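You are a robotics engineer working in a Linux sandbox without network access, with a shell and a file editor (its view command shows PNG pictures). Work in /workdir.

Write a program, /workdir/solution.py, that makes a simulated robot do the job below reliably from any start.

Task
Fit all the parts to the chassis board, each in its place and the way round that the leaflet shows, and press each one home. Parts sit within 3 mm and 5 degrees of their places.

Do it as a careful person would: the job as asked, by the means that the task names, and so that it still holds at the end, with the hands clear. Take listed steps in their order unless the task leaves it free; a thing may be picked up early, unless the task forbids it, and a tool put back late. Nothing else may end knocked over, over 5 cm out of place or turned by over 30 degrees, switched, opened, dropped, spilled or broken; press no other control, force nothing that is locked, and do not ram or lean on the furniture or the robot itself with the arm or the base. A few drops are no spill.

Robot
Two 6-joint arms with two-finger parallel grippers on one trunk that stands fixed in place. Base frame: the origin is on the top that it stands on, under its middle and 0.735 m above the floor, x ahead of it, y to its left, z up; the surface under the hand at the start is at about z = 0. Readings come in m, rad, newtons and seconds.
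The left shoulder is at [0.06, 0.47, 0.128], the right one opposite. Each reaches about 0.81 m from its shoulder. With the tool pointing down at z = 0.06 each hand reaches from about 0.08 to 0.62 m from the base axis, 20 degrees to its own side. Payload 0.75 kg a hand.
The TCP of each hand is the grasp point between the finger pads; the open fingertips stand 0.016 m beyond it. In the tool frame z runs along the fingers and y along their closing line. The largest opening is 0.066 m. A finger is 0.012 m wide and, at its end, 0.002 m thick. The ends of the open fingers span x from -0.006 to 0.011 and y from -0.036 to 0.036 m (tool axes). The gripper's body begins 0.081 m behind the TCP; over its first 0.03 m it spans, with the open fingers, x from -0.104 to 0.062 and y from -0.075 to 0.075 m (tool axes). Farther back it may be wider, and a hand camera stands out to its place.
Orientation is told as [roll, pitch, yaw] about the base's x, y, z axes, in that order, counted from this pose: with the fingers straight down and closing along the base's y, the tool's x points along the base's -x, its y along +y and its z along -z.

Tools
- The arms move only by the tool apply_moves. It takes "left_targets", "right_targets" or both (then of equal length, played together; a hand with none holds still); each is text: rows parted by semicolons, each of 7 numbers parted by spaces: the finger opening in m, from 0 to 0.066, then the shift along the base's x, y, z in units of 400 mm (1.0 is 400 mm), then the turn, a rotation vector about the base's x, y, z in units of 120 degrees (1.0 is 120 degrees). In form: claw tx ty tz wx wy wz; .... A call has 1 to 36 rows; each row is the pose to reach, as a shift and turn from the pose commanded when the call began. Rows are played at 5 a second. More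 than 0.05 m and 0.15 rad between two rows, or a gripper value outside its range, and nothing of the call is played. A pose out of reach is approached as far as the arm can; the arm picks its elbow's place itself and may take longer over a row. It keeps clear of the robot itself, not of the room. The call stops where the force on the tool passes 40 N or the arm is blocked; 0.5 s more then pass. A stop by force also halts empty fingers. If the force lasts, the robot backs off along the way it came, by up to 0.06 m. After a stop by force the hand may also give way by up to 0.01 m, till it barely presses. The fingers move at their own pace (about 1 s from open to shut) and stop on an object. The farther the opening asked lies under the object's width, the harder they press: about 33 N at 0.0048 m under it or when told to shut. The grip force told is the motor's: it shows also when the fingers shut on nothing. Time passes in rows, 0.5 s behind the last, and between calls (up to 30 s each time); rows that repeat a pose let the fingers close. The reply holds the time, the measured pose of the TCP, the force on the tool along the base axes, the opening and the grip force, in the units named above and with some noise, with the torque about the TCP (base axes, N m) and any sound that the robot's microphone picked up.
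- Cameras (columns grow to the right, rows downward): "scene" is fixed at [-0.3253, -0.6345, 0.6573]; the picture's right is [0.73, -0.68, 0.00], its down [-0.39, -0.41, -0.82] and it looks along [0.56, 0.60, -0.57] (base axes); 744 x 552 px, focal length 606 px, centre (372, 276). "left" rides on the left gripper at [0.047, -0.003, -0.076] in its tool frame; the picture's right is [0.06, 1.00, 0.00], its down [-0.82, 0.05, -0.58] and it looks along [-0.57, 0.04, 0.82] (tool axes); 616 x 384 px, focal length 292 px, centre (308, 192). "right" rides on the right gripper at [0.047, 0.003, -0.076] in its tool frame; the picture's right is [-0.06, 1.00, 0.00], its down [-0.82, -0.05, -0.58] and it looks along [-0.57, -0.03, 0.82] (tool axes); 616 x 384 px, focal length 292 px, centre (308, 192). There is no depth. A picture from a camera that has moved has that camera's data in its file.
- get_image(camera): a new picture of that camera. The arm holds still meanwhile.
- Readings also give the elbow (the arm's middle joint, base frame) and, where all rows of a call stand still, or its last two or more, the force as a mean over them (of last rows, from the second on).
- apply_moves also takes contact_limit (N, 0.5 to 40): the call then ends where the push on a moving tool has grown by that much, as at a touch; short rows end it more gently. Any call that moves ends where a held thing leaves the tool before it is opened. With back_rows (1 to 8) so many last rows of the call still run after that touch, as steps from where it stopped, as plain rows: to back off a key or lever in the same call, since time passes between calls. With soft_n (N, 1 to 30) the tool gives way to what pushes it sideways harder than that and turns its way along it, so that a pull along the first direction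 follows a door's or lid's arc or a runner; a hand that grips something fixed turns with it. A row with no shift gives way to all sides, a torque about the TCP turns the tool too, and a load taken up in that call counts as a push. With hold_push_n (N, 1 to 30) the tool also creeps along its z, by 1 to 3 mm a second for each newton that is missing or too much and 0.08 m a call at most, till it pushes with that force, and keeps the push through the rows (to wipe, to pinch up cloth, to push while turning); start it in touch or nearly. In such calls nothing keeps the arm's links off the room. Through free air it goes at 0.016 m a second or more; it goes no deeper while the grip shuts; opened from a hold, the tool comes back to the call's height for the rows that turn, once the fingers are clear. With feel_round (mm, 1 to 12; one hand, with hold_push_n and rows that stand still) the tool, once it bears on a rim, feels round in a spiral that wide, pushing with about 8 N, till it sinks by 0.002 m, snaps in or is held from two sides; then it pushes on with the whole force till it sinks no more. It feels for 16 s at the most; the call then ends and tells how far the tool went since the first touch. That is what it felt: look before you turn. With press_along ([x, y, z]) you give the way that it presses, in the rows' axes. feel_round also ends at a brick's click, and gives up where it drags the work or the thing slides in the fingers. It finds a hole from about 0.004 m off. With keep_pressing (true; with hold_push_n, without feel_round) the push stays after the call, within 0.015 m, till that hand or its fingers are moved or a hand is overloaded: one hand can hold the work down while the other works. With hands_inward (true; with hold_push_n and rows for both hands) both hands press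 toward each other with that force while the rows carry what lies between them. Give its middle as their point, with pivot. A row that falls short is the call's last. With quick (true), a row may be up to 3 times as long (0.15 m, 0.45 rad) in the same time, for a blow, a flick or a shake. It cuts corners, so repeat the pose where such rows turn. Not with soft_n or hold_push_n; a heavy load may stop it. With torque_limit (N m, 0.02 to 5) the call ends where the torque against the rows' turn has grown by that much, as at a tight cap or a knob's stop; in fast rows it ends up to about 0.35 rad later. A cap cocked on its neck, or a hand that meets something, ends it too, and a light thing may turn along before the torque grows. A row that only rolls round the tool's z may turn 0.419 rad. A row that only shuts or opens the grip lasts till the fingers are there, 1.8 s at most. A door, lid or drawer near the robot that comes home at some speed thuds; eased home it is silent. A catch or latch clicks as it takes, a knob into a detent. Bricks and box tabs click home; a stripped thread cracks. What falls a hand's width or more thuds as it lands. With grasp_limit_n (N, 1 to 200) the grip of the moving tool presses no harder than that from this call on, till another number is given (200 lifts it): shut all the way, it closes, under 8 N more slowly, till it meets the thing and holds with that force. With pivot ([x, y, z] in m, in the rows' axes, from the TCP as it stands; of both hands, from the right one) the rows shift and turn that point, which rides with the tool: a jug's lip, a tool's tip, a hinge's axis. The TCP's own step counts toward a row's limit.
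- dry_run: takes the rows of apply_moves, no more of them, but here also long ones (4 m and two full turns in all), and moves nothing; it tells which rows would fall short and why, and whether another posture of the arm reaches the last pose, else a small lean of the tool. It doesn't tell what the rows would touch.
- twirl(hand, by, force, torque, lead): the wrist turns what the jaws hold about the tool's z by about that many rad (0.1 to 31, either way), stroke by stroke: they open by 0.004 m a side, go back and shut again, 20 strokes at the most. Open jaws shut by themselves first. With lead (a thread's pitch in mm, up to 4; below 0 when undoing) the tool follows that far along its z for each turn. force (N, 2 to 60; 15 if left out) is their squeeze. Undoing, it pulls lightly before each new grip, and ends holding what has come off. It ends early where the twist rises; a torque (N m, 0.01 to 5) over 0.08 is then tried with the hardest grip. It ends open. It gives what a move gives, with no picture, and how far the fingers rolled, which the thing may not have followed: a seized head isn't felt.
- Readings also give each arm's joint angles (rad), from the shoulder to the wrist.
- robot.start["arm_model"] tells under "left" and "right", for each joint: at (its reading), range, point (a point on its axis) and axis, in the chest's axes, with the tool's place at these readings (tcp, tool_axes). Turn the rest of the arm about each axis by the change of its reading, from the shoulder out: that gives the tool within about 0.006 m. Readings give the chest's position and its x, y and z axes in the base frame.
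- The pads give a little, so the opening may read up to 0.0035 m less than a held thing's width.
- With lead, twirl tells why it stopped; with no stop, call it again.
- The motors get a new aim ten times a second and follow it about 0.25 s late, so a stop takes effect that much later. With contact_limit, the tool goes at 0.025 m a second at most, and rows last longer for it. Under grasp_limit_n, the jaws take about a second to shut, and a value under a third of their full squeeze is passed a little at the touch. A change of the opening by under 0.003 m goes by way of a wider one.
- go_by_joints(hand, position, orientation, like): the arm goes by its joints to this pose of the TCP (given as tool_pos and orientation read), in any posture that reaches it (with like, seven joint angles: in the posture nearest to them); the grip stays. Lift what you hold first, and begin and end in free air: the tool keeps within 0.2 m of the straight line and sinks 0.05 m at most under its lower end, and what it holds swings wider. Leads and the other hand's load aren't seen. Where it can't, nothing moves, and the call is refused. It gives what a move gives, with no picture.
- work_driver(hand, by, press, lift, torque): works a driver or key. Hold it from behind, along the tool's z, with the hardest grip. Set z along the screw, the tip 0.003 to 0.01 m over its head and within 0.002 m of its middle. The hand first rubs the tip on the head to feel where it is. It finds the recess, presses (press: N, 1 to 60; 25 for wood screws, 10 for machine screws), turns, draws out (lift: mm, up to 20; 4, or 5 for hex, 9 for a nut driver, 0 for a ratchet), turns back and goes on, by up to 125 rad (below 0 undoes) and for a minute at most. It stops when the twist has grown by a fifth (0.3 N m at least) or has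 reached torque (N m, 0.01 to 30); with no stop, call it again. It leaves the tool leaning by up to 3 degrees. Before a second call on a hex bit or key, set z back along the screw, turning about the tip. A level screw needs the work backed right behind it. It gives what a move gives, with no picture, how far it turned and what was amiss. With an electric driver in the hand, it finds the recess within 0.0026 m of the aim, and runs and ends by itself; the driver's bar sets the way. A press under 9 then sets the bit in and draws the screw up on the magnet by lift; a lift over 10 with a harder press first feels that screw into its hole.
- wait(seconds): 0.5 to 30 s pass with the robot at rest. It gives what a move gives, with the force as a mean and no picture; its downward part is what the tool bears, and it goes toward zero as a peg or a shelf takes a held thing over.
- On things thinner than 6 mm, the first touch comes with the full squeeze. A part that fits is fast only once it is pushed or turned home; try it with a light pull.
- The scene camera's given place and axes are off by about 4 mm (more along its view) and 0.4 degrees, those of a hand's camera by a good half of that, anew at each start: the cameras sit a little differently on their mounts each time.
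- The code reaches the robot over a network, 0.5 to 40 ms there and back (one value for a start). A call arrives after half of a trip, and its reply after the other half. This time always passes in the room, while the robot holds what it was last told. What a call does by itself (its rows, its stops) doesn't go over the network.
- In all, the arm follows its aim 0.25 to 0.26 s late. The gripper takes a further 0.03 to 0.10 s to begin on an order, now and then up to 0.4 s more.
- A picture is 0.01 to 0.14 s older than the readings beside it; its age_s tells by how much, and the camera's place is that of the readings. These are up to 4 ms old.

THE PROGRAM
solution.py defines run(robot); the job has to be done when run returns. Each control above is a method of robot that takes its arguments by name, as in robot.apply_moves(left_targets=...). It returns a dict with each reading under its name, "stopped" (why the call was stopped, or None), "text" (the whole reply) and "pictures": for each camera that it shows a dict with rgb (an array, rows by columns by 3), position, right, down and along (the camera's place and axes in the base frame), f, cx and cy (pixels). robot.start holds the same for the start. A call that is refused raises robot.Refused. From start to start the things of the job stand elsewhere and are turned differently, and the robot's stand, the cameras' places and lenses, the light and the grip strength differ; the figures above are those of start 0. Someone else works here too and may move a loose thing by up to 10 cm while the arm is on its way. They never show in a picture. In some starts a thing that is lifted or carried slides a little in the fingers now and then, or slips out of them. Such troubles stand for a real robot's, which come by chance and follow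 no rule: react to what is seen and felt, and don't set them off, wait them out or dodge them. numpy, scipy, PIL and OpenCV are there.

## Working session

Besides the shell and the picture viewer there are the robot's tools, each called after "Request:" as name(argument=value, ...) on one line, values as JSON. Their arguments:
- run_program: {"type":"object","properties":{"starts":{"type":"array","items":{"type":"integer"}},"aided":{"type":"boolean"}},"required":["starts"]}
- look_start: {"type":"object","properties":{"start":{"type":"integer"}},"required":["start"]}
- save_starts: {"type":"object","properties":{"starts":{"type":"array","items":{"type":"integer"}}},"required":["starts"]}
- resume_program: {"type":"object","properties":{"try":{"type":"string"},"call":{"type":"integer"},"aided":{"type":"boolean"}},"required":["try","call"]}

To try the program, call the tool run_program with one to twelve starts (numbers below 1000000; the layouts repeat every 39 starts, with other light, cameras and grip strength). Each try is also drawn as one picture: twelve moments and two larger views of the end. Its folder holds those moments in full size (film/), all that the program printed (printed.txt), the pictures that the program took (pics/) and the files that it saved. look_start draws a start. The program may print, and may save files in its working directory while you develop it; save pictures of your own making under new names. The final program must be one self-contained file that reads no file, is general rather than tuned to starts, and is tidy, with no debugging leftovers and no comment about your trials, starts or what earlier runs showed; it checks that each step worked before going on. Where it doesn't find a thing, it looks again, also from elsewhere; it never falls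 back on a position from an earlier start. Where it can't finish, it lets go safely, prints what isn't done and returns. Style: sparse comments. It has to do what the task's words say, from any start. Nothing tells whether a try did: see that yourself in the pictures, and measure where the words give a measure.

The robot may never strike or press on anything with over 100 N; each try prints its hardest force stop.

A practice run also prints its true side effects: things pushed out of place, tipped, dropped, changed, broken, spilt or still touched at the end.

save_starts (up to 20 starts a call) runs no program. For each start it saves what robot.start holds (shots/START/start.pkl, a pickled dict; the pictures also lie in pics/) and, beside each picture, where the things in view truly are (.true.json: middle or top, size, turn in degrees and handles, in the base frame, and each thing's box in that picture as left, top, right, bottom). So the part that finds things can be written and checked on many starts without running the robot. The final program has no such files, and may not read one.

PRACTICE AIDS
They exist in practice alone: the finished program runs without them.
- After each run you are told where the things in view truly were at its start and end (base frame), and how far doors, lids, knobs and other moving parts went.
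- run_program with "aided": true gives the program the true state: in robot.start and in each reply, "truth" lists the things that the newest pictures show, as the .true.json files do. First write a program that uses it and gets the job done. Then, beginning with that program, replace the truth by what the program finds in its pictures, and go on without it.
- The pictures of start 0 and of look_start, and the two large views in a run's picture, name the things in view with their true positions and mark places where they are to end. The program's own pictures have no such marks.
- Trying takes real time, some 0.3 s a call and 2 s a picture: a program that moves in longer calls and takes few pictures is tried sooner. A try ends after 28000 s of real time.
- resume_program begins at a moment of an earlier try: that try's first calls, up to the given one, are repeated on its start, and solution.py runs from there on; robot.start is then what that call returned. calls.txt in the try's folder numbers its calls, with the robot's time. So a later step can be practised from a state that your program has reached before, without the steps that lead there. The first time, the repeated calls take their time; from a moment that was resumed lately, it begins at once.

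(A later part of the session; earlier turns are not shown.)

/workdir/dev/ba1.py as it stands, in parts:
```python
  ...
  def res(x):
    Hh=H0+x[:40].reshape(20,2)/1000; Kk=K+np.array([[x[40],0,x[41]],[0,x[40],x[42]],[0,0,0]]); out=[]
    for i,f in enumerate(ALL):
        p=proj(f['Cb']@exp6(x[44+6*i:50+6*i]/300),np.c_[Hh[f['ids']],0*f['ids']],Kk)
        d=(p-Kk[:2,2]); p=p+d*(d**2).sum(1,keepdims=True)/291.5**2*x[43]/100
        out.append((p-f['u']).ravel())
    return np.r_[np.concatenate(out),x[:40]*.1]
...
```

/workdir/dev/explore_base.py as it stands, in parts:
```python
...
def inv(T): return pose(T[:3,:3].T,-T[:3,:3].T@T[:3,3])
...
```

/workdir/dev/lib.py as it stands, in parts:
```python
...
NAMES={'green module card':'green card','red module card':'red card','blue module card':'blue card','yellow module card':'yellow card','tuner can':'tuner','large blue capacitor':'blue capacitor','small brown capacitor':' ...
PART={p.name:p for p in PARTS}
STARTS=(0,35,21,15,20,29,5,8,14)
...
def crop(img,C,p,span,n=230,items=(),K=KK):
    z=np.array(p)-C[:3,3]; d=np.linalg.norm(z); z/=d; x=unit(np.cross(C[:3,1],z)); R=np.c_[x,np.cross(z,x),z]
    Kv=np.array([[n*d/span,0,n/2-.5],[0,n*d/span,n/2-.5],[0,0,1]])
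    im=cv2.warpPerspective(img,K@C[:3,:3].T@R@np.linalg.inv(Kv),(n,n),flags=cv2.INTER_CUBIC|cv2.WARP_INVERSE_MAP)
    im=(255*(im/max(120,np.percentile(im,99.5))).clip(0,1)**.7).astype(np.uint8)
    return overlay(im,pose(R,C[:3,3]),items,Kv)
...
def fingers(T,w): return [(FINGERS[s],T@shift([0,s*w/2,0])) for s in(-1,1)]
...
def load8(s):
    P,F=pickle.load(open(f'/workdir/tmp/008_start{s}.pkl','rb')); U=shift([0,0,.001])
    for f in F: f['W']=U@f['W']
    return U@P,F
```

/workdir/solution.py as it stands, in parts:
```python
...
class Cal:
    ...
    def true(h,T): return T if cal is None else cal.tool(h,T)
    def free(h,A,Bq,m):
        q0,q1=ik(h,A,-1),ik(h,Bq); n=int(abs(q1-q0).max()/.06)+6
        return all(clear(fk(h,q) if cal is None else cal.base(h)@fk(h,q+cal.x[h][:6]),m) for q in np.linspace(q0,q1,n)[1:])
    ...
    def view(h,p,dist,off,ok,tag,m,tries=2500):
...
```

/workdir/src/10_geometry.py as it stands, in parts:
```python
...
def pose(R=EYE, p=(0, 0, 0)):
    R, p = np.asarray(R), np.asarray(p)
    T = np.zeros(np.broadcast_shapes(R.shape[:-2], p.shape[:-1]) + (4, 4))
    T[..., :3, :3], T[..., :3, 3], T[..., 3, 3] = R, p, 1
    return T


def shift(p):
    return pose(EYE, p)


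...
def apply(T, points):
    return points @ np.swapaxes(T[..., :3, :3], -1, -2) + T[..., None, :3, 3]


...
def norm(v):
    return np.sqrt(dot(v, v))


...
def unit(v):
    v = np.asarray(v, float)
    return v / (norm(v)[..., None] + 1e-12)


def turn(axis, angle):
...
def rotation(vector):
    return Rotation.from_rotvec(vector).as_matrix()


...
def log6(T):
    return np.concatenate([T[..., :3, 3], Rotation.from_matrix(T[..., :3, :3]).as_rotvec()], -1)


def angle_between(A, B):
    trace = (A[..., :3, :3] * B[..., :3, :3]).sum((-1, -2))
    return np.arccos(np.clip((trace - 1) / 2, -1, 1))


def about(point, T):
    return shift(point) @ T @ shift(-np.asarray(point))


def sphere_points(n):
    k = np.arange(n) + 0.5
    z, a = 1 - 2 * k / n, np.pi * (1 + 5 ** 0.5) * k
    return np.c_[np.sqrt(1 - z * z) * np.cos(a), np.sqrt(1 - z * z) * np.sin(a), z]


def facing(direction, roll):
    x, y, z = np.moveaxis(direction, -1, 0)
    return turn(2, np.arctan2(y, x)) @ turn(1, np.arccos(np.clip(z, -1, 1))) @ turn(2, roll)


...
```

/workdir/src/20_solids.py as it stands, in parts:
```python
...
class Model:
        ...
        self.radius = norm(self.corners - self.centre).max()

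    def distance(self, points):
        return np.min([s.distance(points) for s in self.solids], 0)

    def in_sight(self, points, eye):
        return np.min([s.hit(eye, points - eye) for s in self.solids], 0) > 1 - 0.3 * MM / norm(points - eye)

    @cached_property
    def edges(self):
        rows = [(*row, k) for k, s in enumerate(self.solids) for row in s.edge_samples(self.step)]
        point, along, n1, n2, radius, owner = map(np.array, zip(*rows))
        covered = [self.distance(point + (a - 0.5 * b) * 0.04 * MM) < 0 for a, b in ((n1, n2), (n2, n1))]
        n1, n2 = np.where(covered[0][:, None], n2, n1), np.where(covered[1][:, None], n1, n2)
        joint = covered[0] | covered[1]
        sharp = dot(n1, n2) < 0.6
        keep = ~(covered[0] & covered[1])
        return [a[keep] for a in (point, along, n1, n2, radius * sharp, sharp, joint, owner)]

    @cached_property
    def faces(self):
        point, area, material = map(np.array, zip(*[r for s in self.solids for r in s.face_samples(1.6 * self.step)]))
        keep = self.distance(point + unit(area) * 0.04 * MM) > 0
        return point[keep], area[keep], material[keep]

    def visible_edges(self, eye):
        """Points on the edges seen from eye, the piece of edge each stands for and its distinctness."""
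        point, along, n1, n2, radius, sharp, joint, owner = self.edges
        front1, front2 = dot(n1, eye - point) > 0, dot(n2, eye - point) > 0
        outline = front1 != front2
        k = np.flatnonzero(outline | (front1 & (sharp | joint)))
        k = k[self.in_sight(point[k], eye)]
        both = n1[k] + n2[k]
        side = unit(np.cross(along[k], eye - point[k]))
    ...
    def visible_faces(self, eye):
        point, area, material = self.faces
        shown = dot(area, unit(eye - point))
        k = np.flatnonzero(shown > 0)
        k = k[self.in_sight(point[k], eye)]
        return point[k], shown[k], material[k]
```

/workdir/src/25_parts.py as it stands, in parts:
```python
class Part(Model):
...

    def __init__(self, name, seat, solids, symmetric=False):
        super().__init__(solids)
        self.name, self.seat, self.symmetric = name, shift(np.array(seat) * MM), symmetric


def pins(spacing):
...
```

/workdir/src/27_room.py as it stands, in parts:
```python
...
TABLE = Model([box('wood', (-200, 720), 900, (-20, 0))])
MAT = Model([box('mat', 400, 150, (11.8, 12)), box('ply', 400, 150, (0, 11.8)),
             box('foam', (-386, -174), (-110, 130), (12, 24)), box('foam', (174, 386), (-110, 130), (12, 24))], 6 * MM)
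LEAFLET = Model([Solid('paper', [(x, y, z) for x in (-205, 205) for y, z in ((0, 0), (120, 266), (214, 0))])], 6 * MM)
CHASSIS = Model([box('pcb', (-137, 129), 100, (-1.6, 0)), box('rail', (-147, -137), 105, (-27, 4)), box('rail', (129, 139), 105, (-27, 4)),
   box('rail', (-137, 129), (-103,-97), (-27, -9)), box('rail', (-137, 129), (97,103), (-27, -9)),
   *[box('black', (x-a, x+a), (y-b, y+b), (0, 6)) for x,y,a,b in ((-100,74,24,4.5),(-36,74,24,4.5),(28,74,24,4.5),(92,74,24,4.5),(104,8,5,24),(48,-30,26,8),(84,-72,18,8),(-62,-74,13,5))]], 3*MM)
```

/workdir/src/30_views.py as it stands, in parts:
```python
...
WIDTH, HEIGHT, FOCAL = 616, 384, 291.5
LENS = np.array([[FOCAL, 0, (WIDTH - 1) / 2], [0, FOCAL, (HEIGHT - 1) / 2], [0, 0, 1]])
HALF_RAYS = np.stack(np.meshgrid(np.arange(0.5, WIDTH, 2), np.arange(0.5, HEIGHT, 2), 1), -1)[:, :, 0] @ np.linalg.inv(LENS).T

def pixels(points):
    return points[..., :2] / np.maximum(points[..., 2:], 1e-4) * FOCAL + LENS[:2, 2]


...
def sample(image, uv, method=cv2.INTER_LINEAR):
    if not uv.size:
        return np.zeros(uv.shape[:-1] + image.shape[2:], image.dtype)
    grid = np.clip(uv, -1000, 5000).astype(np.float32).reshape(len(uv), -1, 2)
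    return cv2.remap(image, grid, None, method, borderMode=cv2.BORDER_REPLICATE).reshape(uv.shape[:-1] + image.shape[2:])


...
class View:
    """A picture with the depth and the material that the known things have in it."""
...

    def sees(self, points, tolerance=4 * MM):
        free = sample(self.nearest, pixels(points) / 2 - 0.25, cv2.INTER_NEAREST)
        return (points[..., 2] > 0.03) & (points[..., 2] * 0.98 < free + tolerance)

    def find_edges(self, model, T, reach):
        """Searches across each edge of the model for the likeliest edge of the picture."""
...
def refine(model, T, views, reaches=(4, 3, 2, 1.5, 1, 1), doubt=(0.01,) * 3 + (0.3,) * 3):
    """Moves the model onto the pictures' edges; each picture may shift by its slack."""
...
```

View /workdir/tmp/m.png

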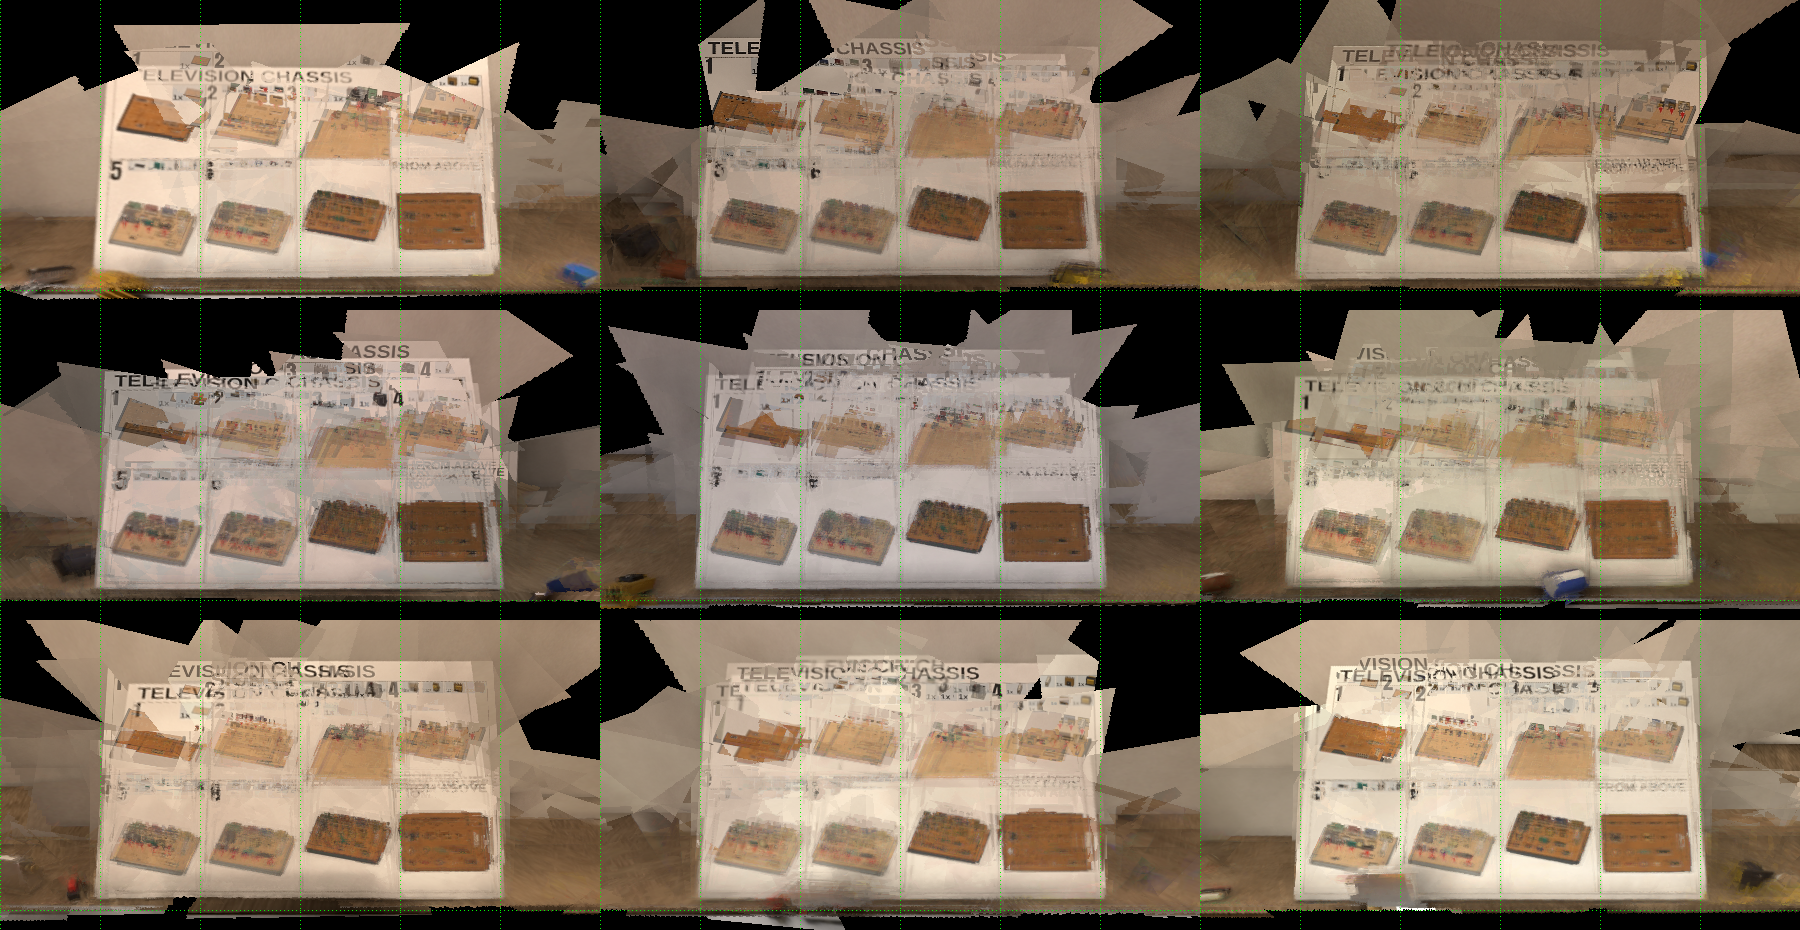

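View /workdir/tmp/m1.png

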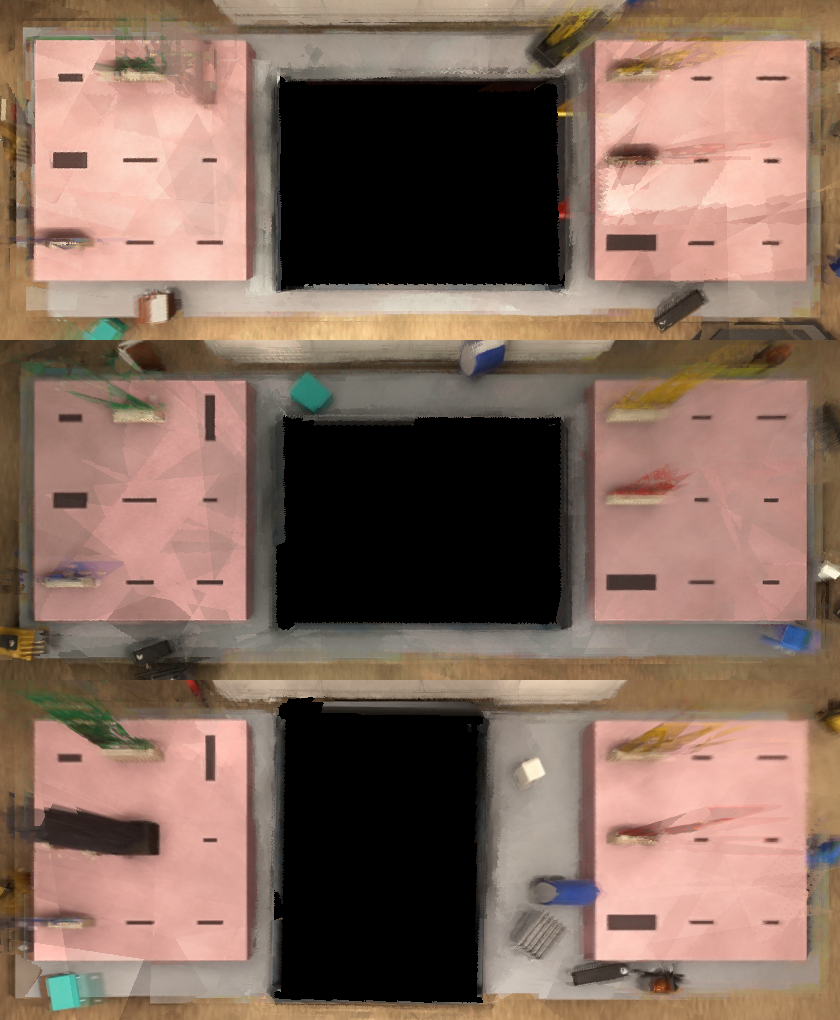

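```bash
cd /workdir/dev; cat > t1.py <<'E'
from lib import *
R=pickle.load(open('../tmp/room.pkl','rb'))
for s in (21,5,29,20):
    P,F=load8(s); M=R[s]
    V=[View(f['img'],f['W'],fingers(f['W']@inv(f['X']),f['w'])+[(CHASSIS,P),(MAT,M)]) for f in F if f['tag'] in('cal','survey','leaflet')]
    G=[np.log(v.rgb[...,2]+10) for v in V]; G=[cv2.GaussianBlur(g,(0,0),1.5)-cv2.GaussianBlur(g,(0,0),8) for g in G]
    x,z=np.meshgrid(np.arange(-.19,.19,.003),np.arange(.2,.02,-.003)); res=[]
    for y0 in np.arange(.155,.185,.002):
      for k in np.arange(.4,.75,.02):
        A=[]
        for v,g in zip(V,G):
            c=apply(inv(v.camera)@M,np.dstack([x,y0+k*z,z])); a=sample(g,pixels(c)); a[~v.sees(c)]=np.nan; A.append(a)
        res.append((np.nanmean(np.abs(A-np.nanmean(A,0))),y0,k))
    print(s,M[:2,3],np.array(sorted(res)[:3]).round(4).tolist())
E
python3 t1.py 2>&1 | grep -v -i -e warn -e nanme; grep -l leaflet ../shots/*/pics/*.true.json | head -3; python3 - <<'E'
import json,glob
for f in glob.glob('/workdir/shots/*/pics/*.true.json'):
    t=json.load(open(f)); t=t['things'] if isinstance(t,dict) else t
    for a in t:
        if 'leaf' in a['name'] or 'work' in a['name']: print(f,a)
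E
```

```text
21 [ 0.318 -0.118] [[0.0591, 0.161, 0.58], [0.0612, 0.163, 0.56], [0.0623, 0.159, 0.6]]
5 [0.373 0.075] [[0.0491, 0.161, 0.58], [0.0498, 0.163, 0.56], [0.052, 0.159, 0.6]]
29 [0.375 0.032] [[0.0588, 0.167, 0.58], [0.059, 0.169, 0.56], [0.0592, 0.165, 0.58]]
20 [0.374 0.028] [[0.0538, 0.161, 0.58], [0.0556, 0.163, 0.56], [0.0572, 0.159, 0.6]]
```

```bash
cd /workdir; python3 - <<'E'
p='src/27_room.py'; s=open(p).read()
s=s.replace("((0, 0), (120, 266), (214, 0))","((0, 0), (153.5, 266), (200, 0))")
open(p,'w').write(s)
E
cd dev; cat > t1.py <<'E'
from lib import *
R=pickle.load(open('../tmp/room.pkl','rb'))
def feat(c): l=np.log(c+4); return np.stack([l.mean(-1),l[...,0]-l[...,2],l[...,1]-(l[...,0]+l[...,2])/2],-1)
for s in STARTS:
    P,F=load8(s); M=R[s]
    V=[View(f['img'],f['W'],fingers(f['W']@inv(f['X']),f['w'])+[(CHASSIS,P),(MAT,M)]) for f in F if f['tag'] in('cal','survey')]
    L=refine(LEAFLET,M@shift([0,.163,0]),V,(5,4,3,2,1.5),(.01,.01,1e-6,1e-6,1e-6,.01)); print(s,'leaf',log6(inv(M)@L)[[0,1,5]]*1000)
    for h in ('left','right'):
        A=[]
        for f in F:
            if f['h']!=h: continue
            v=View(f['img'],f['W'],fingers(f['W']@inv(f['X']),f['w'])+[(CHASSIS,P),(MAT,M),(TABLE,pose()),(LEAFLET,L)]); r=[]
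            for m in ('wood','mat','foam','pcb','paper'):
                k=(v.material==MATERIALS.index(m))&(v.depth<.45); r.append(feat(np.median(v.rgb[::2,::2][k],0)) if k.sum()>800 else [np.nan]*3)
            A.append(r)
        if A:
            A=np.array(A); D=A-A[:,2:3]
            print(s,h[0],'med',' | '.join('%.2f %.2f %.2f'%tuple(x) for x in np.nanmedian(A,0)),'  sd(wood,foam)',np.nanstd(A,0)[[0,2]].round(2).ravel(),' sd wood-foam',np.nanstd(D,0)[0].round(2))
E
python3 t1.py 2>&1 | grep -v -i -e warn -e nanme
```

```text
0 leaf [ -0.992 155.629  17.445]
0 l med 4.98 0.49 0.05 | 4.95 0.08 -0.01 | 5.23 0.30 -0.11 | 5.00 0.93 0.12 | 5.16 0.19 0.00   sd(wood,foam) [0.2  0.04 0.   0.12 0.02 0.01]  sd wood-foam [0.21 0.04 0.01]
0 r med 4.64 0.58 0.04 | 4.95 0.13 -0.01 | 5.29 0.33 -0.11 | 4.99 1.01 0.13 | 5.18 0.32 -0.00   sd(wood,foam) [0.24 0.06 0.02 0.14 0.05 0.02]  sd wood-foam [0.25 0.09 0.03]
35 leaf [  0.136 154.441   0.061]
35 l med 4.11 0.58 0.04 | 4.49 0.12 -0.01 | 4.87 0.36 -0.13 | 4.69 1.07 0.12 | 4.72 0.33 0.00   sd(wood,foam) [0.29 0.04 0.01 0.1  0.01 0.01]  sd wood-foam [0.31 0.04 0.01]
35 r med 4.46 0.61 0.03 | 4.66 0.16 -0.02 | 5.01 0.39 -0.14 | 4.79 1.10 0.11 | 4.95 0.34 -0.01   sd(wood,foam) [0.22 0.03 0.01 0.15 0.02 0.01]  sd wood-foam [0.26 0.03 0.01]
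21 leaf [ -0.07  161.863  34.197]
21 l med 4.71 0.59 0.07 | 5.03 0.14 0.02 | 5.36 0.32 -0.07 | 5.18 0.85 0.17 | 5.08 0.25 0.03   sd(wood,foam) [0.37 0.06 0.02 0.22 0.08 0.03]  sd wood-foam [0.43 0.11 0.04]
21 r med 4.57 0.65 0.05 | 4.87 0.20 0.00 | 5.19 0.39 -0.10 | 5.05 0.95 0.12 | 4.77 0.35 0.01   sd(wood,foam) [0.29 0.1  0.02 0.17 0.09 0.04]  sd wood-foam [0.27 0.14 0.04]
15 leaf [ -5.535 154.636 -23.42 ]
15 l med 4.25 0.46 0.03 | 4.70 -0.01 -0.02 | 5.01 0.23 -0.13 | 4.79 0.90 0.11 | 4.83 0.21 -0.00   sd(wood,foam) [0.29 0.06 0.02 0.13 0.01 0.01]  sd wood-foam [0.33 0.05 0.02]
15 r med 4.67 0.54 0.01 | 4.94 0.08 -0.04 | 5.21 0.32 -0.15 | 4.99 0.98 0.10 | 5.11 0.22 -0.02   sd(wood,foam) [0.23 0.03 0.01 0.16 0.02 0.01]  sd wood-foam [0.28 0.03 0.01]
20 leaf [ -0.439 160.924 -31.882]
20 l med 4.36 0.46 0.02 | 4.70 0.03 -0.03 | 5.05 0.26 -0.14 | 4.86 0.95 0.10 | 5.00 0.11 -0.02   sd(wood,foam) [0.25 0.04 0.02 0.12 0.01 0.01]  sd wood-foam [0.26 0.04 0.02]
20 r med 4.49 0.47 0.03 | 4.78 0.03 -0.02 | 5.13 0.26 -0.13 | 4.89 0.95 0.12 | 5.09 0.10 -0.01   sd(wood,foam) [0.21 0.03 0.01 0.1  0.01 0.  ]  sd wood-foam [0.22 0.03 0.01]
29 leaf [ -4.077 162.407  13.29 ]
29 l med 4.26 0.60 0.07 | 4.51 0.12 0.03 | 4.89 0.35 -0.09 | 4.69 1.05 0.17 | 4.95 0.28 0.04   sd(wood,foam) [0.29 0.07 0.02 0.12 0.02 0.01]  sd wood-foam [0.28 0.06 0.02]
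29 r med 4.48 0.62 0.04 | 4.74 0.14 -0.01 | 5.13 0.37 -0.12 | 4.85 1.06 0.14 | 5.10 0.33 0.01   sd(wood,foam) [0.23 0.03 0.02 0.12 0.02 0.  ]  sd wood-foam [0.19 0.03 0.02]
5 leaf [ -5.23  162.141  -3.531]
5 l med 4.57 0.62 0.05 | 4.96 0.14 0.00 | 5.28 0.36 -0.11 | 5.04 0.99 0.14 | 5.07 0.29 0.01   sd(wood,foam) [0.3  0.04 0.01 0.21 0.05 0.02]  sd wood-foam [0.33 0.06 0.02]
5 r med 4.62 0.63 0.04 | 4.78 0.16 -0.01 | 5.12 0.38 -0.12 | 4.87 1.10 0.15 | 5.03 0.31 -0.00   sd(wood,foam) [0.2  0.05 0.01 0.16 0.03 0.01]  sd wood-foam [0.26 0.05 0.01]
8 leaf [  2.494 169.204   4.033]
8 l med 4.42 0.56 0.03 | 4.66 0.11 -0.02 | 5.12 0.33 -0.13 | 4.92 1.00 0.12 | 5.08 0.22 -0.00   sd(wood,foam) [0.26 0.04 0.02 0.23 0.03 0.01]  sd wood-foam [0.27 0.04 0.02]
8 r med 4.82 0.53 0.05 | 4.97 0.10 -0.00 | 5.32 0.30 -0.11 | 5.05 0.94 0.12 | 5.19 0.23 0.01   sd(wood,foam) [0.25 0.03 0.01 0.16 0.08 0.03]  sd wood-foam [0.2  0.08 0.03]
14 leaf [  2.892 169.473   2.356]
14 l med 4.75 0.57 0.05 | 5.00 0.12 0.00 | 5.35 0.31 -0.10 | 5.18 0.85 0.16 | 5.34 0.22 0.02   sd(wood,foam) [0.26 0.05 0.02 0.17 0.06 0.02]  sd wood-foam [0.31 0.08 0.03]
14 r med 4.67 0.54 0.06 | 4.93 0.08 0.00 | 5.24 0.30 -0.11 | 5.02 0.95 0.14 | 5.23 0.20 0.02   sd(wood,foam) [0.27 0.03 0.01 0.14 0.03 0.01]  sd wood-foam [0.26 0.04 0.02]
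```

```bash
cd /workdir; cat > src/15_colours.py <<'E'


# ---------------------------------------------------------------- colours

# Mean tint (log brightness, red against blue, green), then the spread of brightness, saturation and hue.
TINTS = {
    'unknown': (4.2, 0.25, 0.0, 0.9, 0.4, 0.3),
    'wood': (4.5, 0.56, 0.08, 0.3, 0.06, 0.03),
    'mat': (4.8, 0.11, -0.02, 0.3, 0.04, 0.03),
    'ply': (3.8, 0.7, 0.1, 0.4, 0.15, 0.05),
    'foam': (5.1, 0.33, -0.24, 0.3, 0.05, 0.03),
    'pocket': (4.2, 0.2, -0.1, 0.3, 0.05, 0.03),
    'pcb': (4.9, 1.0, 0.26, 0.3, 0.1, 0.05),
    'rail': (4.1, -0.1, 0.0, 0.4, 0.1, 0.04),
    'paper': (5.0, 0.25, 0.0, 0.3, 0.08, 0.03),
    'robot': (3.2, 0.15, 0.0, 0.5, 0.1, 0.05),
    'black': (3.6, 0.12, 0.0, 0.45, 0.12, 0.05),
    'cream': (5.0, 0.3, 0.04, 0.35, 0.1, 0.04),
    'red': (4.2, 1.3, -1.1, 0.35, 0.35, 0.1),
    'green': (4.1, -0.5, 1.4, 0.35, 0.35, 0.12),
    'blue': (4.1, -0.8, -0.3, 0.35, 0.25, 0.1),
    'azure': (4.5, -0.9, 0.0, 0.35, 0.25, 0.1),
    'yellow': (4.5, 1.6, 1.2, 0.35, 0.35, 0.1),
    'gold': (4.4, 1.4, 0.7, 0.4, 0.3, 0.1),
    'silver': (4.7, 0.2, 0.0, 0.5, 0.1, 0.04),
    'mirror': (4.6, 0.3, -0.04, 0.5, 0.16, 0.08),
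    'brass': (4.4, 0.8, 0.2, 0.4, 0.2, 0.1),
    'copper': (4.4, 1.3, 0.0, 0.4, 0.3, 0.1),
    'brown': (4.1, 1.05, -0.35, 0.35, 0.2, 0.08),
    'teal': (4.5, -0.8, 1.0, 0.35, 0.3, 0.1),
    'pin': (4.8, 0.3, 0.0, 0.5, 0.18, 0.06),
    'legs': (4.1, 0.35, 0.0, 0.55, 0.2, 0.06),
}
MATERIALS = list(TINTS)
TINT_TABLE = np.array(list(TINTS.values()), np.float32)


def tint(rgb):
    r, g, b = np.moveaxis(np.log(np.maximum(rgb, 0) + 6), -1, 0)
    return np.stack([(r + g + b) / 3, r - b, 2 * g - r - b], -1)


def likelihood(tints, material):
    mean, spread = TINT_TABLE[material, :3], TINT_TABLE[material, 3:]
    c, s = unit(mean[1:])
    d = (tints - mean) @ (np.float32([[1, 0, 0], [0, c, -s], [0, s, c]]) / spread)
    return (1 + dot(d, d) / 7) ** -5 / spread.prod()
E
python3 - <<'E'
p='src/30_views.py'; s=open(p).read()
s=s.replace('''    def sees(self''','''    @cached_property
    def tints(self):
        tints = tint(cv2.GaussianBlur(self.rgb, (0, 0), 0.7))
        known = np.isin(self.material, [MATERIALS.index(m) for m in ('wood', 'mat', 'foam')]) & (self.depth < 0.5)
        if known.sum() > 1500:
            tints -= np.median(tints[::2, ::2][known] - TINT_TABLE[self.material[known], :3], 0).clip(-CAST, CAST)
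        return tints

    @cached_property
    def background(self):
        """How well the known things explain each pixel."""
        total = 0.3 * likelihood(self.tints, 0) + 0.02
        for material in np.unique(self.material):
            near = cv2.resize(cv2.dilate(np.uint8(self.material == material), np.ones((3, 3))), (WIDTH, HEIGHT)) > 0
            total[near] += likelihood(self.tints[near], material)
        return total

    def sees(self''')
s=s.replace("HALF_RAYS = ","CAST = np.float32([0.6, 0.14, 0.08])\nHALF_RAYS = ",1)
open(p,'w').write(s)
p='src/27_room.py'; s=open(p).read()
s=s.replace("MAT = Model([","""POCKETS = ((-350, 92, 12, 4), (-210, 92, 4, 23), (-350, 10, 17, 7.5), (-280, 10, 17, 2), (-210, 10, 7, 2),
           (-280, -72, 14, 2), (-210, -72, 13, 2), (280, 92, 10, 2), (350, 92, 15, 2), (280, 10, 7, 2),
           (350, 10, 7, 2), (210, -72, 25, 7.5), (280, -72, 13, 2), (350, -72, 8.5, 2),
           (-280, 92, 23, 3.5), (-350, -72, 23, 3.5), (210, 92, 23, 3.5), (210, 10, 23, 3.5))
MAT = Model([*[box('pocket', (x - a, x + a), (y - b, y + b), (24, 24.1)) for x, y, a, b in POCKETS],
             """)
open(p,'w').write(s)
E
cat > src/35_search.py <<'E'


# ---------------------------------------------------------------- the pose of a part

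SIGHT_LINES = sphere_points(240)
ATTITUDES = facing(sphere_points(100)[:, None], np.arange(16) * np.pi / 8).reshape(-1, 3, 3)
QUARTER_TURNS = Rotation.create_group('O').as_matrix()
EDGE_NORMALS = np.float32([(np.cos(a), np.sin(a)) for a in np.arange(8) * np.pi / 8])
HALF_TURN = pose(turn(2, np.pi))


def spread_evenly(weights, count):
    """Indices drawn by weight, in an order in which every beginning is a fair sample too."""
    total = np.cumsum(weights)
    return np.searchsorted(total, (np.arange(0.5, count) * 0.618034 % 1) * total[-1])


@lru_cache(None)
def templates(part):
    rows = []
    for line in SIGHT_LINES:
        point, along, distinct, _ = part.visible_edges(part.centre + 0.16 * line)
        face, area, material = part.visible_faces(part.centre + 0.16 * line)
        length = norm(np.cross(along, line)) * distinct
        e, f = spread_evenly(length, 96), spread_evenly(area, 48)
        rows.append((np.r_[point[e], face[f]] - part.centre, unit(along[e]), length.sum(), area.sum(), material[f]))
    *shapes, material = map(np.array, zip(*rows))
    used, channel = np.unique(material, return_inverse=True)
    return *map(np.float32, shapes), used, channel.reshape(material.shape)


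def colour_vote(tints, background, material):
    own = likelihood(tints, material) + 0.05 * likelihood(tints, 0)
    return np.log(own / background + 1e-9).clip(-3, 3) / 3


def merit(part, edges, faces):
    return edges / part.radius + 5 * faces / part.radius ** 2


class Crop:
    """Tables that tell, round one place in a view, how each edge or face point fits and where it is drawn."""
    SIZE, BLURS = 96, (7, 3.5, 1.7)

    def __init__(self, view, part, centre, radius):
        n, self.part, self.eye = self.SIZE, part, view.camera[:3, 3]
        self.axes = facing(unit(centre - self.eye), 0.0)
        self.focal = n / 2 * norm(centre - self.eye) / radius
        line = (np.arange(n) + 0.5 - n / 2) / self.focal
        rays = np.stack(np.meshgrid(line, line, 1), -1)[:, :, 0] @ self.axes.T @ view.camera[:3, :3]
        uv = pixels(rays)
        self.free = sample(view.nearest, uv / 2 - 0.25, cv2.INTER_NEAREST) / rays[..., 2].clip(0.1) + 8 * MM
        clear = self.free > norm(centre - self.eye) - radius
        colours = [colour_vote(sample(view.tints, uv), sample(view.background, uv), m) * clear
                   for m in templates(part)[4]]
        rgb = cv2.GaussianBlur(sample(view.rgb, uv), (0, 0), 0.7)
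        gx, gy = np.gradient(rgb, axis=(1, 0)) / (norm(rgb) + 40)[..., None]
        across = np.array([norm(c * gx + s * gy) for c, s in EDGE_NORMALS])
        near = cv2.GaussianBlur(cv2.dilate(np.max(colours, 0), np.ones((5, 5))), (0, 0), 1.5)
        edges = across ** 2 / (across ** 2 + 0.05 ** 2) * (across / (across.max(0) + 1e-9)) ** 6 * clear
        edges *= np.clip(0.8 + 0.6 * near, 0, 1)
        self.votes = np.float32([*(edges - 0.25), *colours]).ravel()
        self.pulls = []
        for blur in self.BLURS:
            soft = np.array([cv2.GaussianBlur(a, (0, 0), blur) for a in (*edges, *np.clip(colours, 0, 1))])
            pull = np.stack(np.gradient(np.log(soft + 0.01), axis=(2, 1)), -1) * blur ** 2
            normal = unit(pull)
            normal[:8] = EDGE_NORMALS[:, None, None]
            top = soft[8:].max((1, 2), keepdims=True) + 0.01
            weight = np.r_[soft[:8] / (soft[:8] + 0.6 / blur), top * (1 - soft[8:] / top) ** 2 * soft[8:] / (soft[8:] + 0.01)]
            table = np.concatenate([normal, dot(pull, normal)[..., None], weight[..., None]], -1)
            self.pulls.append(np.float32(table).reshape(-1, 4))

    def look_up(self, R, centre, count, level):
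        points, along, length, area, _, channel = templates(self.part)
        k = ((self.eye - centre)[:, None] @ R @ SIGHT_LINES.T)[:, 0].argmax(1)
        to_crop = np.float32(R.transpose(0, 2, 1) @ self.axes)
        arms = points[:, np.r_[:count, 96:96 + count // 2]][k] @ to_crop
        local = arms + np.float32((centre - self.eye) @ self.axes)[:, None]
        tangent = along[k, :count] @ to_crop
        bins = np.rint(np.arctan2(tangent[..., 0], -tangent[..., 1]) * (8 / np.pi)).astype(int) % 8
        scale = np.float32(self.focal) / local[..., 2]
        x, y = [(local[..., i] * scale + self.SIZE / 2).astype(int).clip(0, self.SIZE - 1) for i in (0, 1)]
        seen = local[..., 2] < self.free[y, x]
        index = (np.c_[bins, 8 + channel[k, :count // 2]] * self.SIZE + y) * self.SIZE + x
        votes = self.votes[index] * seen
        nx, ny, error, weight = np.moveaxis(self.pulls[level].take(index, 0), -1, 0)
        ax, ay, az = np.moveaxis(arms, -1, 0)
        J = np.stack([nx, ny, -(nx * ax + ny * ay) / local[..., 2], -az * ny, az * nx, ax * ny - ay * nx], 1)
        weighted, spin = J * (weight * seen)[:, None], np.kron(np.eye(2), self.axes)
        score = merit(self.part, votes[:, :count].mean(1) * length[k], votes[:, count:].mean(1) * area[k])
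        return score, spin @ (weighted @ J.transpose(0, 2, 1)) @ spin.T, spin @ (weighted @ (error / scale)[..., None])


def evidence(part, T, view):
    """How well the view bears the pose out, and the most that it could."""
    point, _, offset, strength, length, _, _ = view.find_edges(part, T, 1.5)
    M = inv(view.camera) @ T
    length = length * apply(M, point)[:, 2] / FOCAL
    face, area, material = part.visible_faces(inv(M)[:3, 3])
    local = apply(M, face)
    area = area * view.sees(local)
    tints, background = sample(view.tints, pixels(local)), sample(view.background, pixels(local))
    faces = sum(area[material == m] @ colour_vote(tints, background, m)[material == m] for m in np.unique(material))
    edges = length @ (strength * np.exp(-0.5 * (offset / 1.2) ** 2) - 0.25)
    return np.array([merit(part, edges, faces), merit(part, 0.75 * length.sum(), area.sum())])


def pose_gap(part, A, B):
    twins = (B, B @ HALF_TURN) if part.symmetric else (B,)
    turned = np.min([angle_between(A, twin) for twin in twins], 0)
    return norm(at(A, part.centre) - at(B, part.centre)) / part.radius + turned


def distinct_poses(part, poses, scores, count, gap):
    chosen, scores = [], np.array(scores, float)
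    while len(chosen) < count and scores.max() > -np.inf:
        chosen.append(scores.argmax())
        scores[pose_gap(part, poses, poses[chosen[-1]]) < gap] = -np.inf
    return chosen


def descend(part, crops, poses, levels, count):
    R, centre = poses[:, :3, :3], at(poses, part.centre)
    damping = np.diag([1, 1, 1] + [0.2 * part.radius ** 2] * 3) * 0.01 * count
    for level in levels:
        _, H, g = map(sum, zip(*[crop.look_up(R, centre, count, level) for crop in crops]))
        step = 1.4 * np.linalg.solve(H + damping, g)[..., 0]
        R, centre = rotation(step[:, 3:]) @ R, centre + step[:, :3]
    return pose(R, centre - R @ part.centre), sum(crop.look_up(R, centre, count, 0)[0] for crop in crops)


def rough_poses(part, views, centre, doubt, count=8):
    crops = [Crop(view, part, centre, part.radius + doubt) for view in views]
    attitudes = ATTITUDES[np.arange(len(ATTITUDES)) % 16 < (8 if part.symmetric else 16)]
    poses, scores = descend(part, crops, pose(attitudes, centre - attitudes @ part.centre), (0, 0, 1, 1), 24)
    poses, scores = descend(part, crops, poses[distinct_poses(part, poses, scores, 160, 0.2)], (1, 1, 2, 2), 48)
    best = poses[distinct_poses(part, poses, scores, 30, 0.25)]
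    spins = np.r_[about(part.body_centre, pose(QUARTER_TURNS)), pose(turn(2, np.arange(0.4, 6, 0.4)))]
    poses = np.r_[best, (best[:3, None] @ spins).reshape(-1, 4, 4)]
    poses, scores = descend(part, crops, poses, (1, 2, 2, 2), 96)
    chosen = distinct_poses(part, poses, scores, count, 0.3)
    return poses[chosen], scores[chosen] / len(views)
E
python3 - <<'E'
p='/workdir/src/25_parts.py'; s=open(p).read()
s=s.replace("symmetric\n\n\ndef pins","symmetric\n        self.body_centre = UP * self.high / 2\n\n\ndef pins")
open(p,'w').write(s)
E
cd dev; cat >> lib.py <<'E'
CHIP={0:(.495,.2275),35:(.204,.361),21:(.276,.319),15:(.401,.446),29:(.231,.299),5:(.285,.503),14:(.18,.344),8:(.3675,.531),20:(.362,.445)}
def scene8(s):
    P,F=load8(s); M=pickle.load(open('/workdir/tmp/room.pkl','rb'))[s]; room=[(CHASSIS,P),(MAT,M)]
    mk=lambda f,extra=(): View(f['img'],f['W'],fingers(f['W']@inv(f['X']),f['w'])+room+list(extra))
    L=refine(LEAFLET,M@shift([0,.163,0]),[mk(f) for f in F if f['tag'] in('cal','survey')][::2],(8,6,4,3,2,1.5),(.01,.01,1e-6,1e-6,1e-6,.02)); room+=[(TABLE,pose()),(LEAFLET,L)]
    return F,mk,room
E
cat > fit8.py <<'E'
from lib import *
from multiprocessing import Pool
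def job(s):
    F,mk,room=scene8(s); out={}
    for n in dict.fromkeys(f['tag'] for f in F):
        if n in (None,'cal','survey','leaflet'): continue
        part=PART[NAMES.get(n,n)]
        if len(sys.argv)>1 and not any(a in part.name for a in sys.argv[1:]): continue
        ks=[k for k,f in enumerate(F) if f['tag']==n]; V=[mk(F[k]) for k in ks]
        c=np.array(F[ks[-1]]['all'][n]['centre']) if n in F[ks[-1]]['all'] else np.array([*CHIP[s],.01])
        t=time.time(); Ps,sc=rough_poses(part,V,c,.014); t1=time.time()
        Ps=np.array([refine(part,T,V,(3,2,1.5)) for T in Ps[:6]]); E=np.array([np.mean([evidence(part,T,v) for v in V],0) for T in Ps]); o=distinct_poses(part,Ps,E[:,0],2,.4)
        T=refine(part,Ps[o[0]],V,(1.5,1,1)); out[part.name]=(T,ks,V)
        print(s,part.name,len(V),'t %.1f %.1f'%(t1-t,time.time()-t1),'rank',o[0],'rough',sc[:2].round(1),'ev',E[o,0].round(2),'frac %.2f'%(E[o[0],0]/E[o[0],1]),'d',((at(T,part.centre)-c)*1000).round(0),flush=True)
        for v in V: v.tints=v.tints.astype(np.float16); del v.background; v.rgb=v.rgb.astype(np.uint8)
        pickle.dump((T,V),open(f'../tmp/inst/{part.name}_{s}.pkl','wb')); out={}
os.makedirs('../tmp/inst',exist_ok=True)
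if __name__=='__main__': Pool(2).map(job,STARTS,1)
E
time python3 fit8.py > ../tmp/fit8.txt; grep "^21 " ../tmp/fit8.txt; tail -3 ../tmp/fit8.txt; df -h /workdir | tail -1
```

```text
21 blue capacitor 5 t 0.9 0.4 rank 0 rough [7.6 7.5] ev [7.76 7.7 ] frac 0.62 d [1. 1. 2.]
21 silver heat sink 5 t 0.8 0.8 rank 0 rough [9.6 7.4] ev [10.24  8.74] frac 0.58 d [1. 3. 1.]
21 thermistor 5 t 0.8 0.2 rank 0 rough [8.7 7.8] ev [9.29 8.28] frac 0.67 d [1. 2. 2.]
21 mains choke 5 t 0.6 0.4 rank 0 rough [7.7 4.6] ev [9.13 4.32] frac 0.52 d [1. 3. 2.]
21 yellow card 2 t 0.3 0.2 rank 0 rough [5.4 5.1] ev [5.76 5.73] frac 0.49 d [1. 2. 4.]
21 red card 2 t 0.3 0.2 rank 0 rough [6.8 5.9] ev [6.   5.88] frac 0.49 d [1. 2. 1.]
21 yellow transformer 4 t 0.5 0.3 rank 0 rough [9.7 4.9] ev [10.27  5.28] frac 0.56 d [-0.  2.  2.]
21 relay 3 t 0.3 0.1 rank 0 rough [10.4  9.2] ev [10.54  9.18] frac 0.77 d [-0.  3.  1.]
21 long chip 4 t 0.6 0.3 rank 0 rough [6.2 5.1] ev [6.23 6.16] frac 0.52 d [0. 1. 1.]
21 gold heat sink 5 t 1.0 0.5 rank 0 rough [9.8 6.5] ev [10.39  7.87] frac 0.60 d [-4.  2.  1.]
21 fuse carrier 5 t 0.5 0.2 rank 0 rough [10.8  8.5] ev [12.2   8.51] frac 0.68 d [-4.  3.  2.]
21 short chip 5 t 0.7 0.2 rank 0 rough [7.6 6.6] ev [10.61  9.61] frac 0.70 d [-1. -0. -1.]
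21 blue card 2 t 0.4 0.1 rank 0 rough [3.6 3.3] ev [4.34 3.75] frac 0.48 d [-3.  1.  3.]
21 brown capacitor 5 t 0.7 0.3 rank 0 rough [7.7 6.5] ev [9.98 8.29] frac 0.69 d [-4. -0.  2.]
21 delay line 4 t 0.6 0.2 rank 0 rough [11.9 10.7] ev [10.79 10.19] frac 0.76 d [-4.  0.  0.]
21 green card 2 t 0.5 0.1 rank 1 rough [4.4 4.1] ev [4.82 4.65] frac 0.44 d [-1.  2.  3.]
21 tuner 5 t 1.1 0.5 rank 1 rough [1.6 1. ] ev [2.41 2.13] frac 0.21 d [-2.  2.  0.]
21 flyback transformer 5 t 1.5 0.7 rank 0 rough [7.7 5.7] ev [9.11 6.54] frac 0.60 d [-3.  5.  3.]
14 green card 2 t 0.2 0.1 rank 1 rough [5.3 4.7] ev [4.79 4.19] frac 0.43 d [ 4. -2.  2.]
14 fuse carrier 2 t 0.2 0.1 rank 0 rough [15.2 13.2] ev [15.35 13.62] frac 0.83 d [ 1. -2.  1.]
14 tuner 4 t 0.4 0.3 rank 0 rough [1.5 1.4] ev [2.51 2.12] frac 0.23 d [ 1. -3.  0.]
/dev/vda        252G  6.5G   75G   8% /
real	1m12.043s
user	2m3.894s
sys	0m4.415s
```

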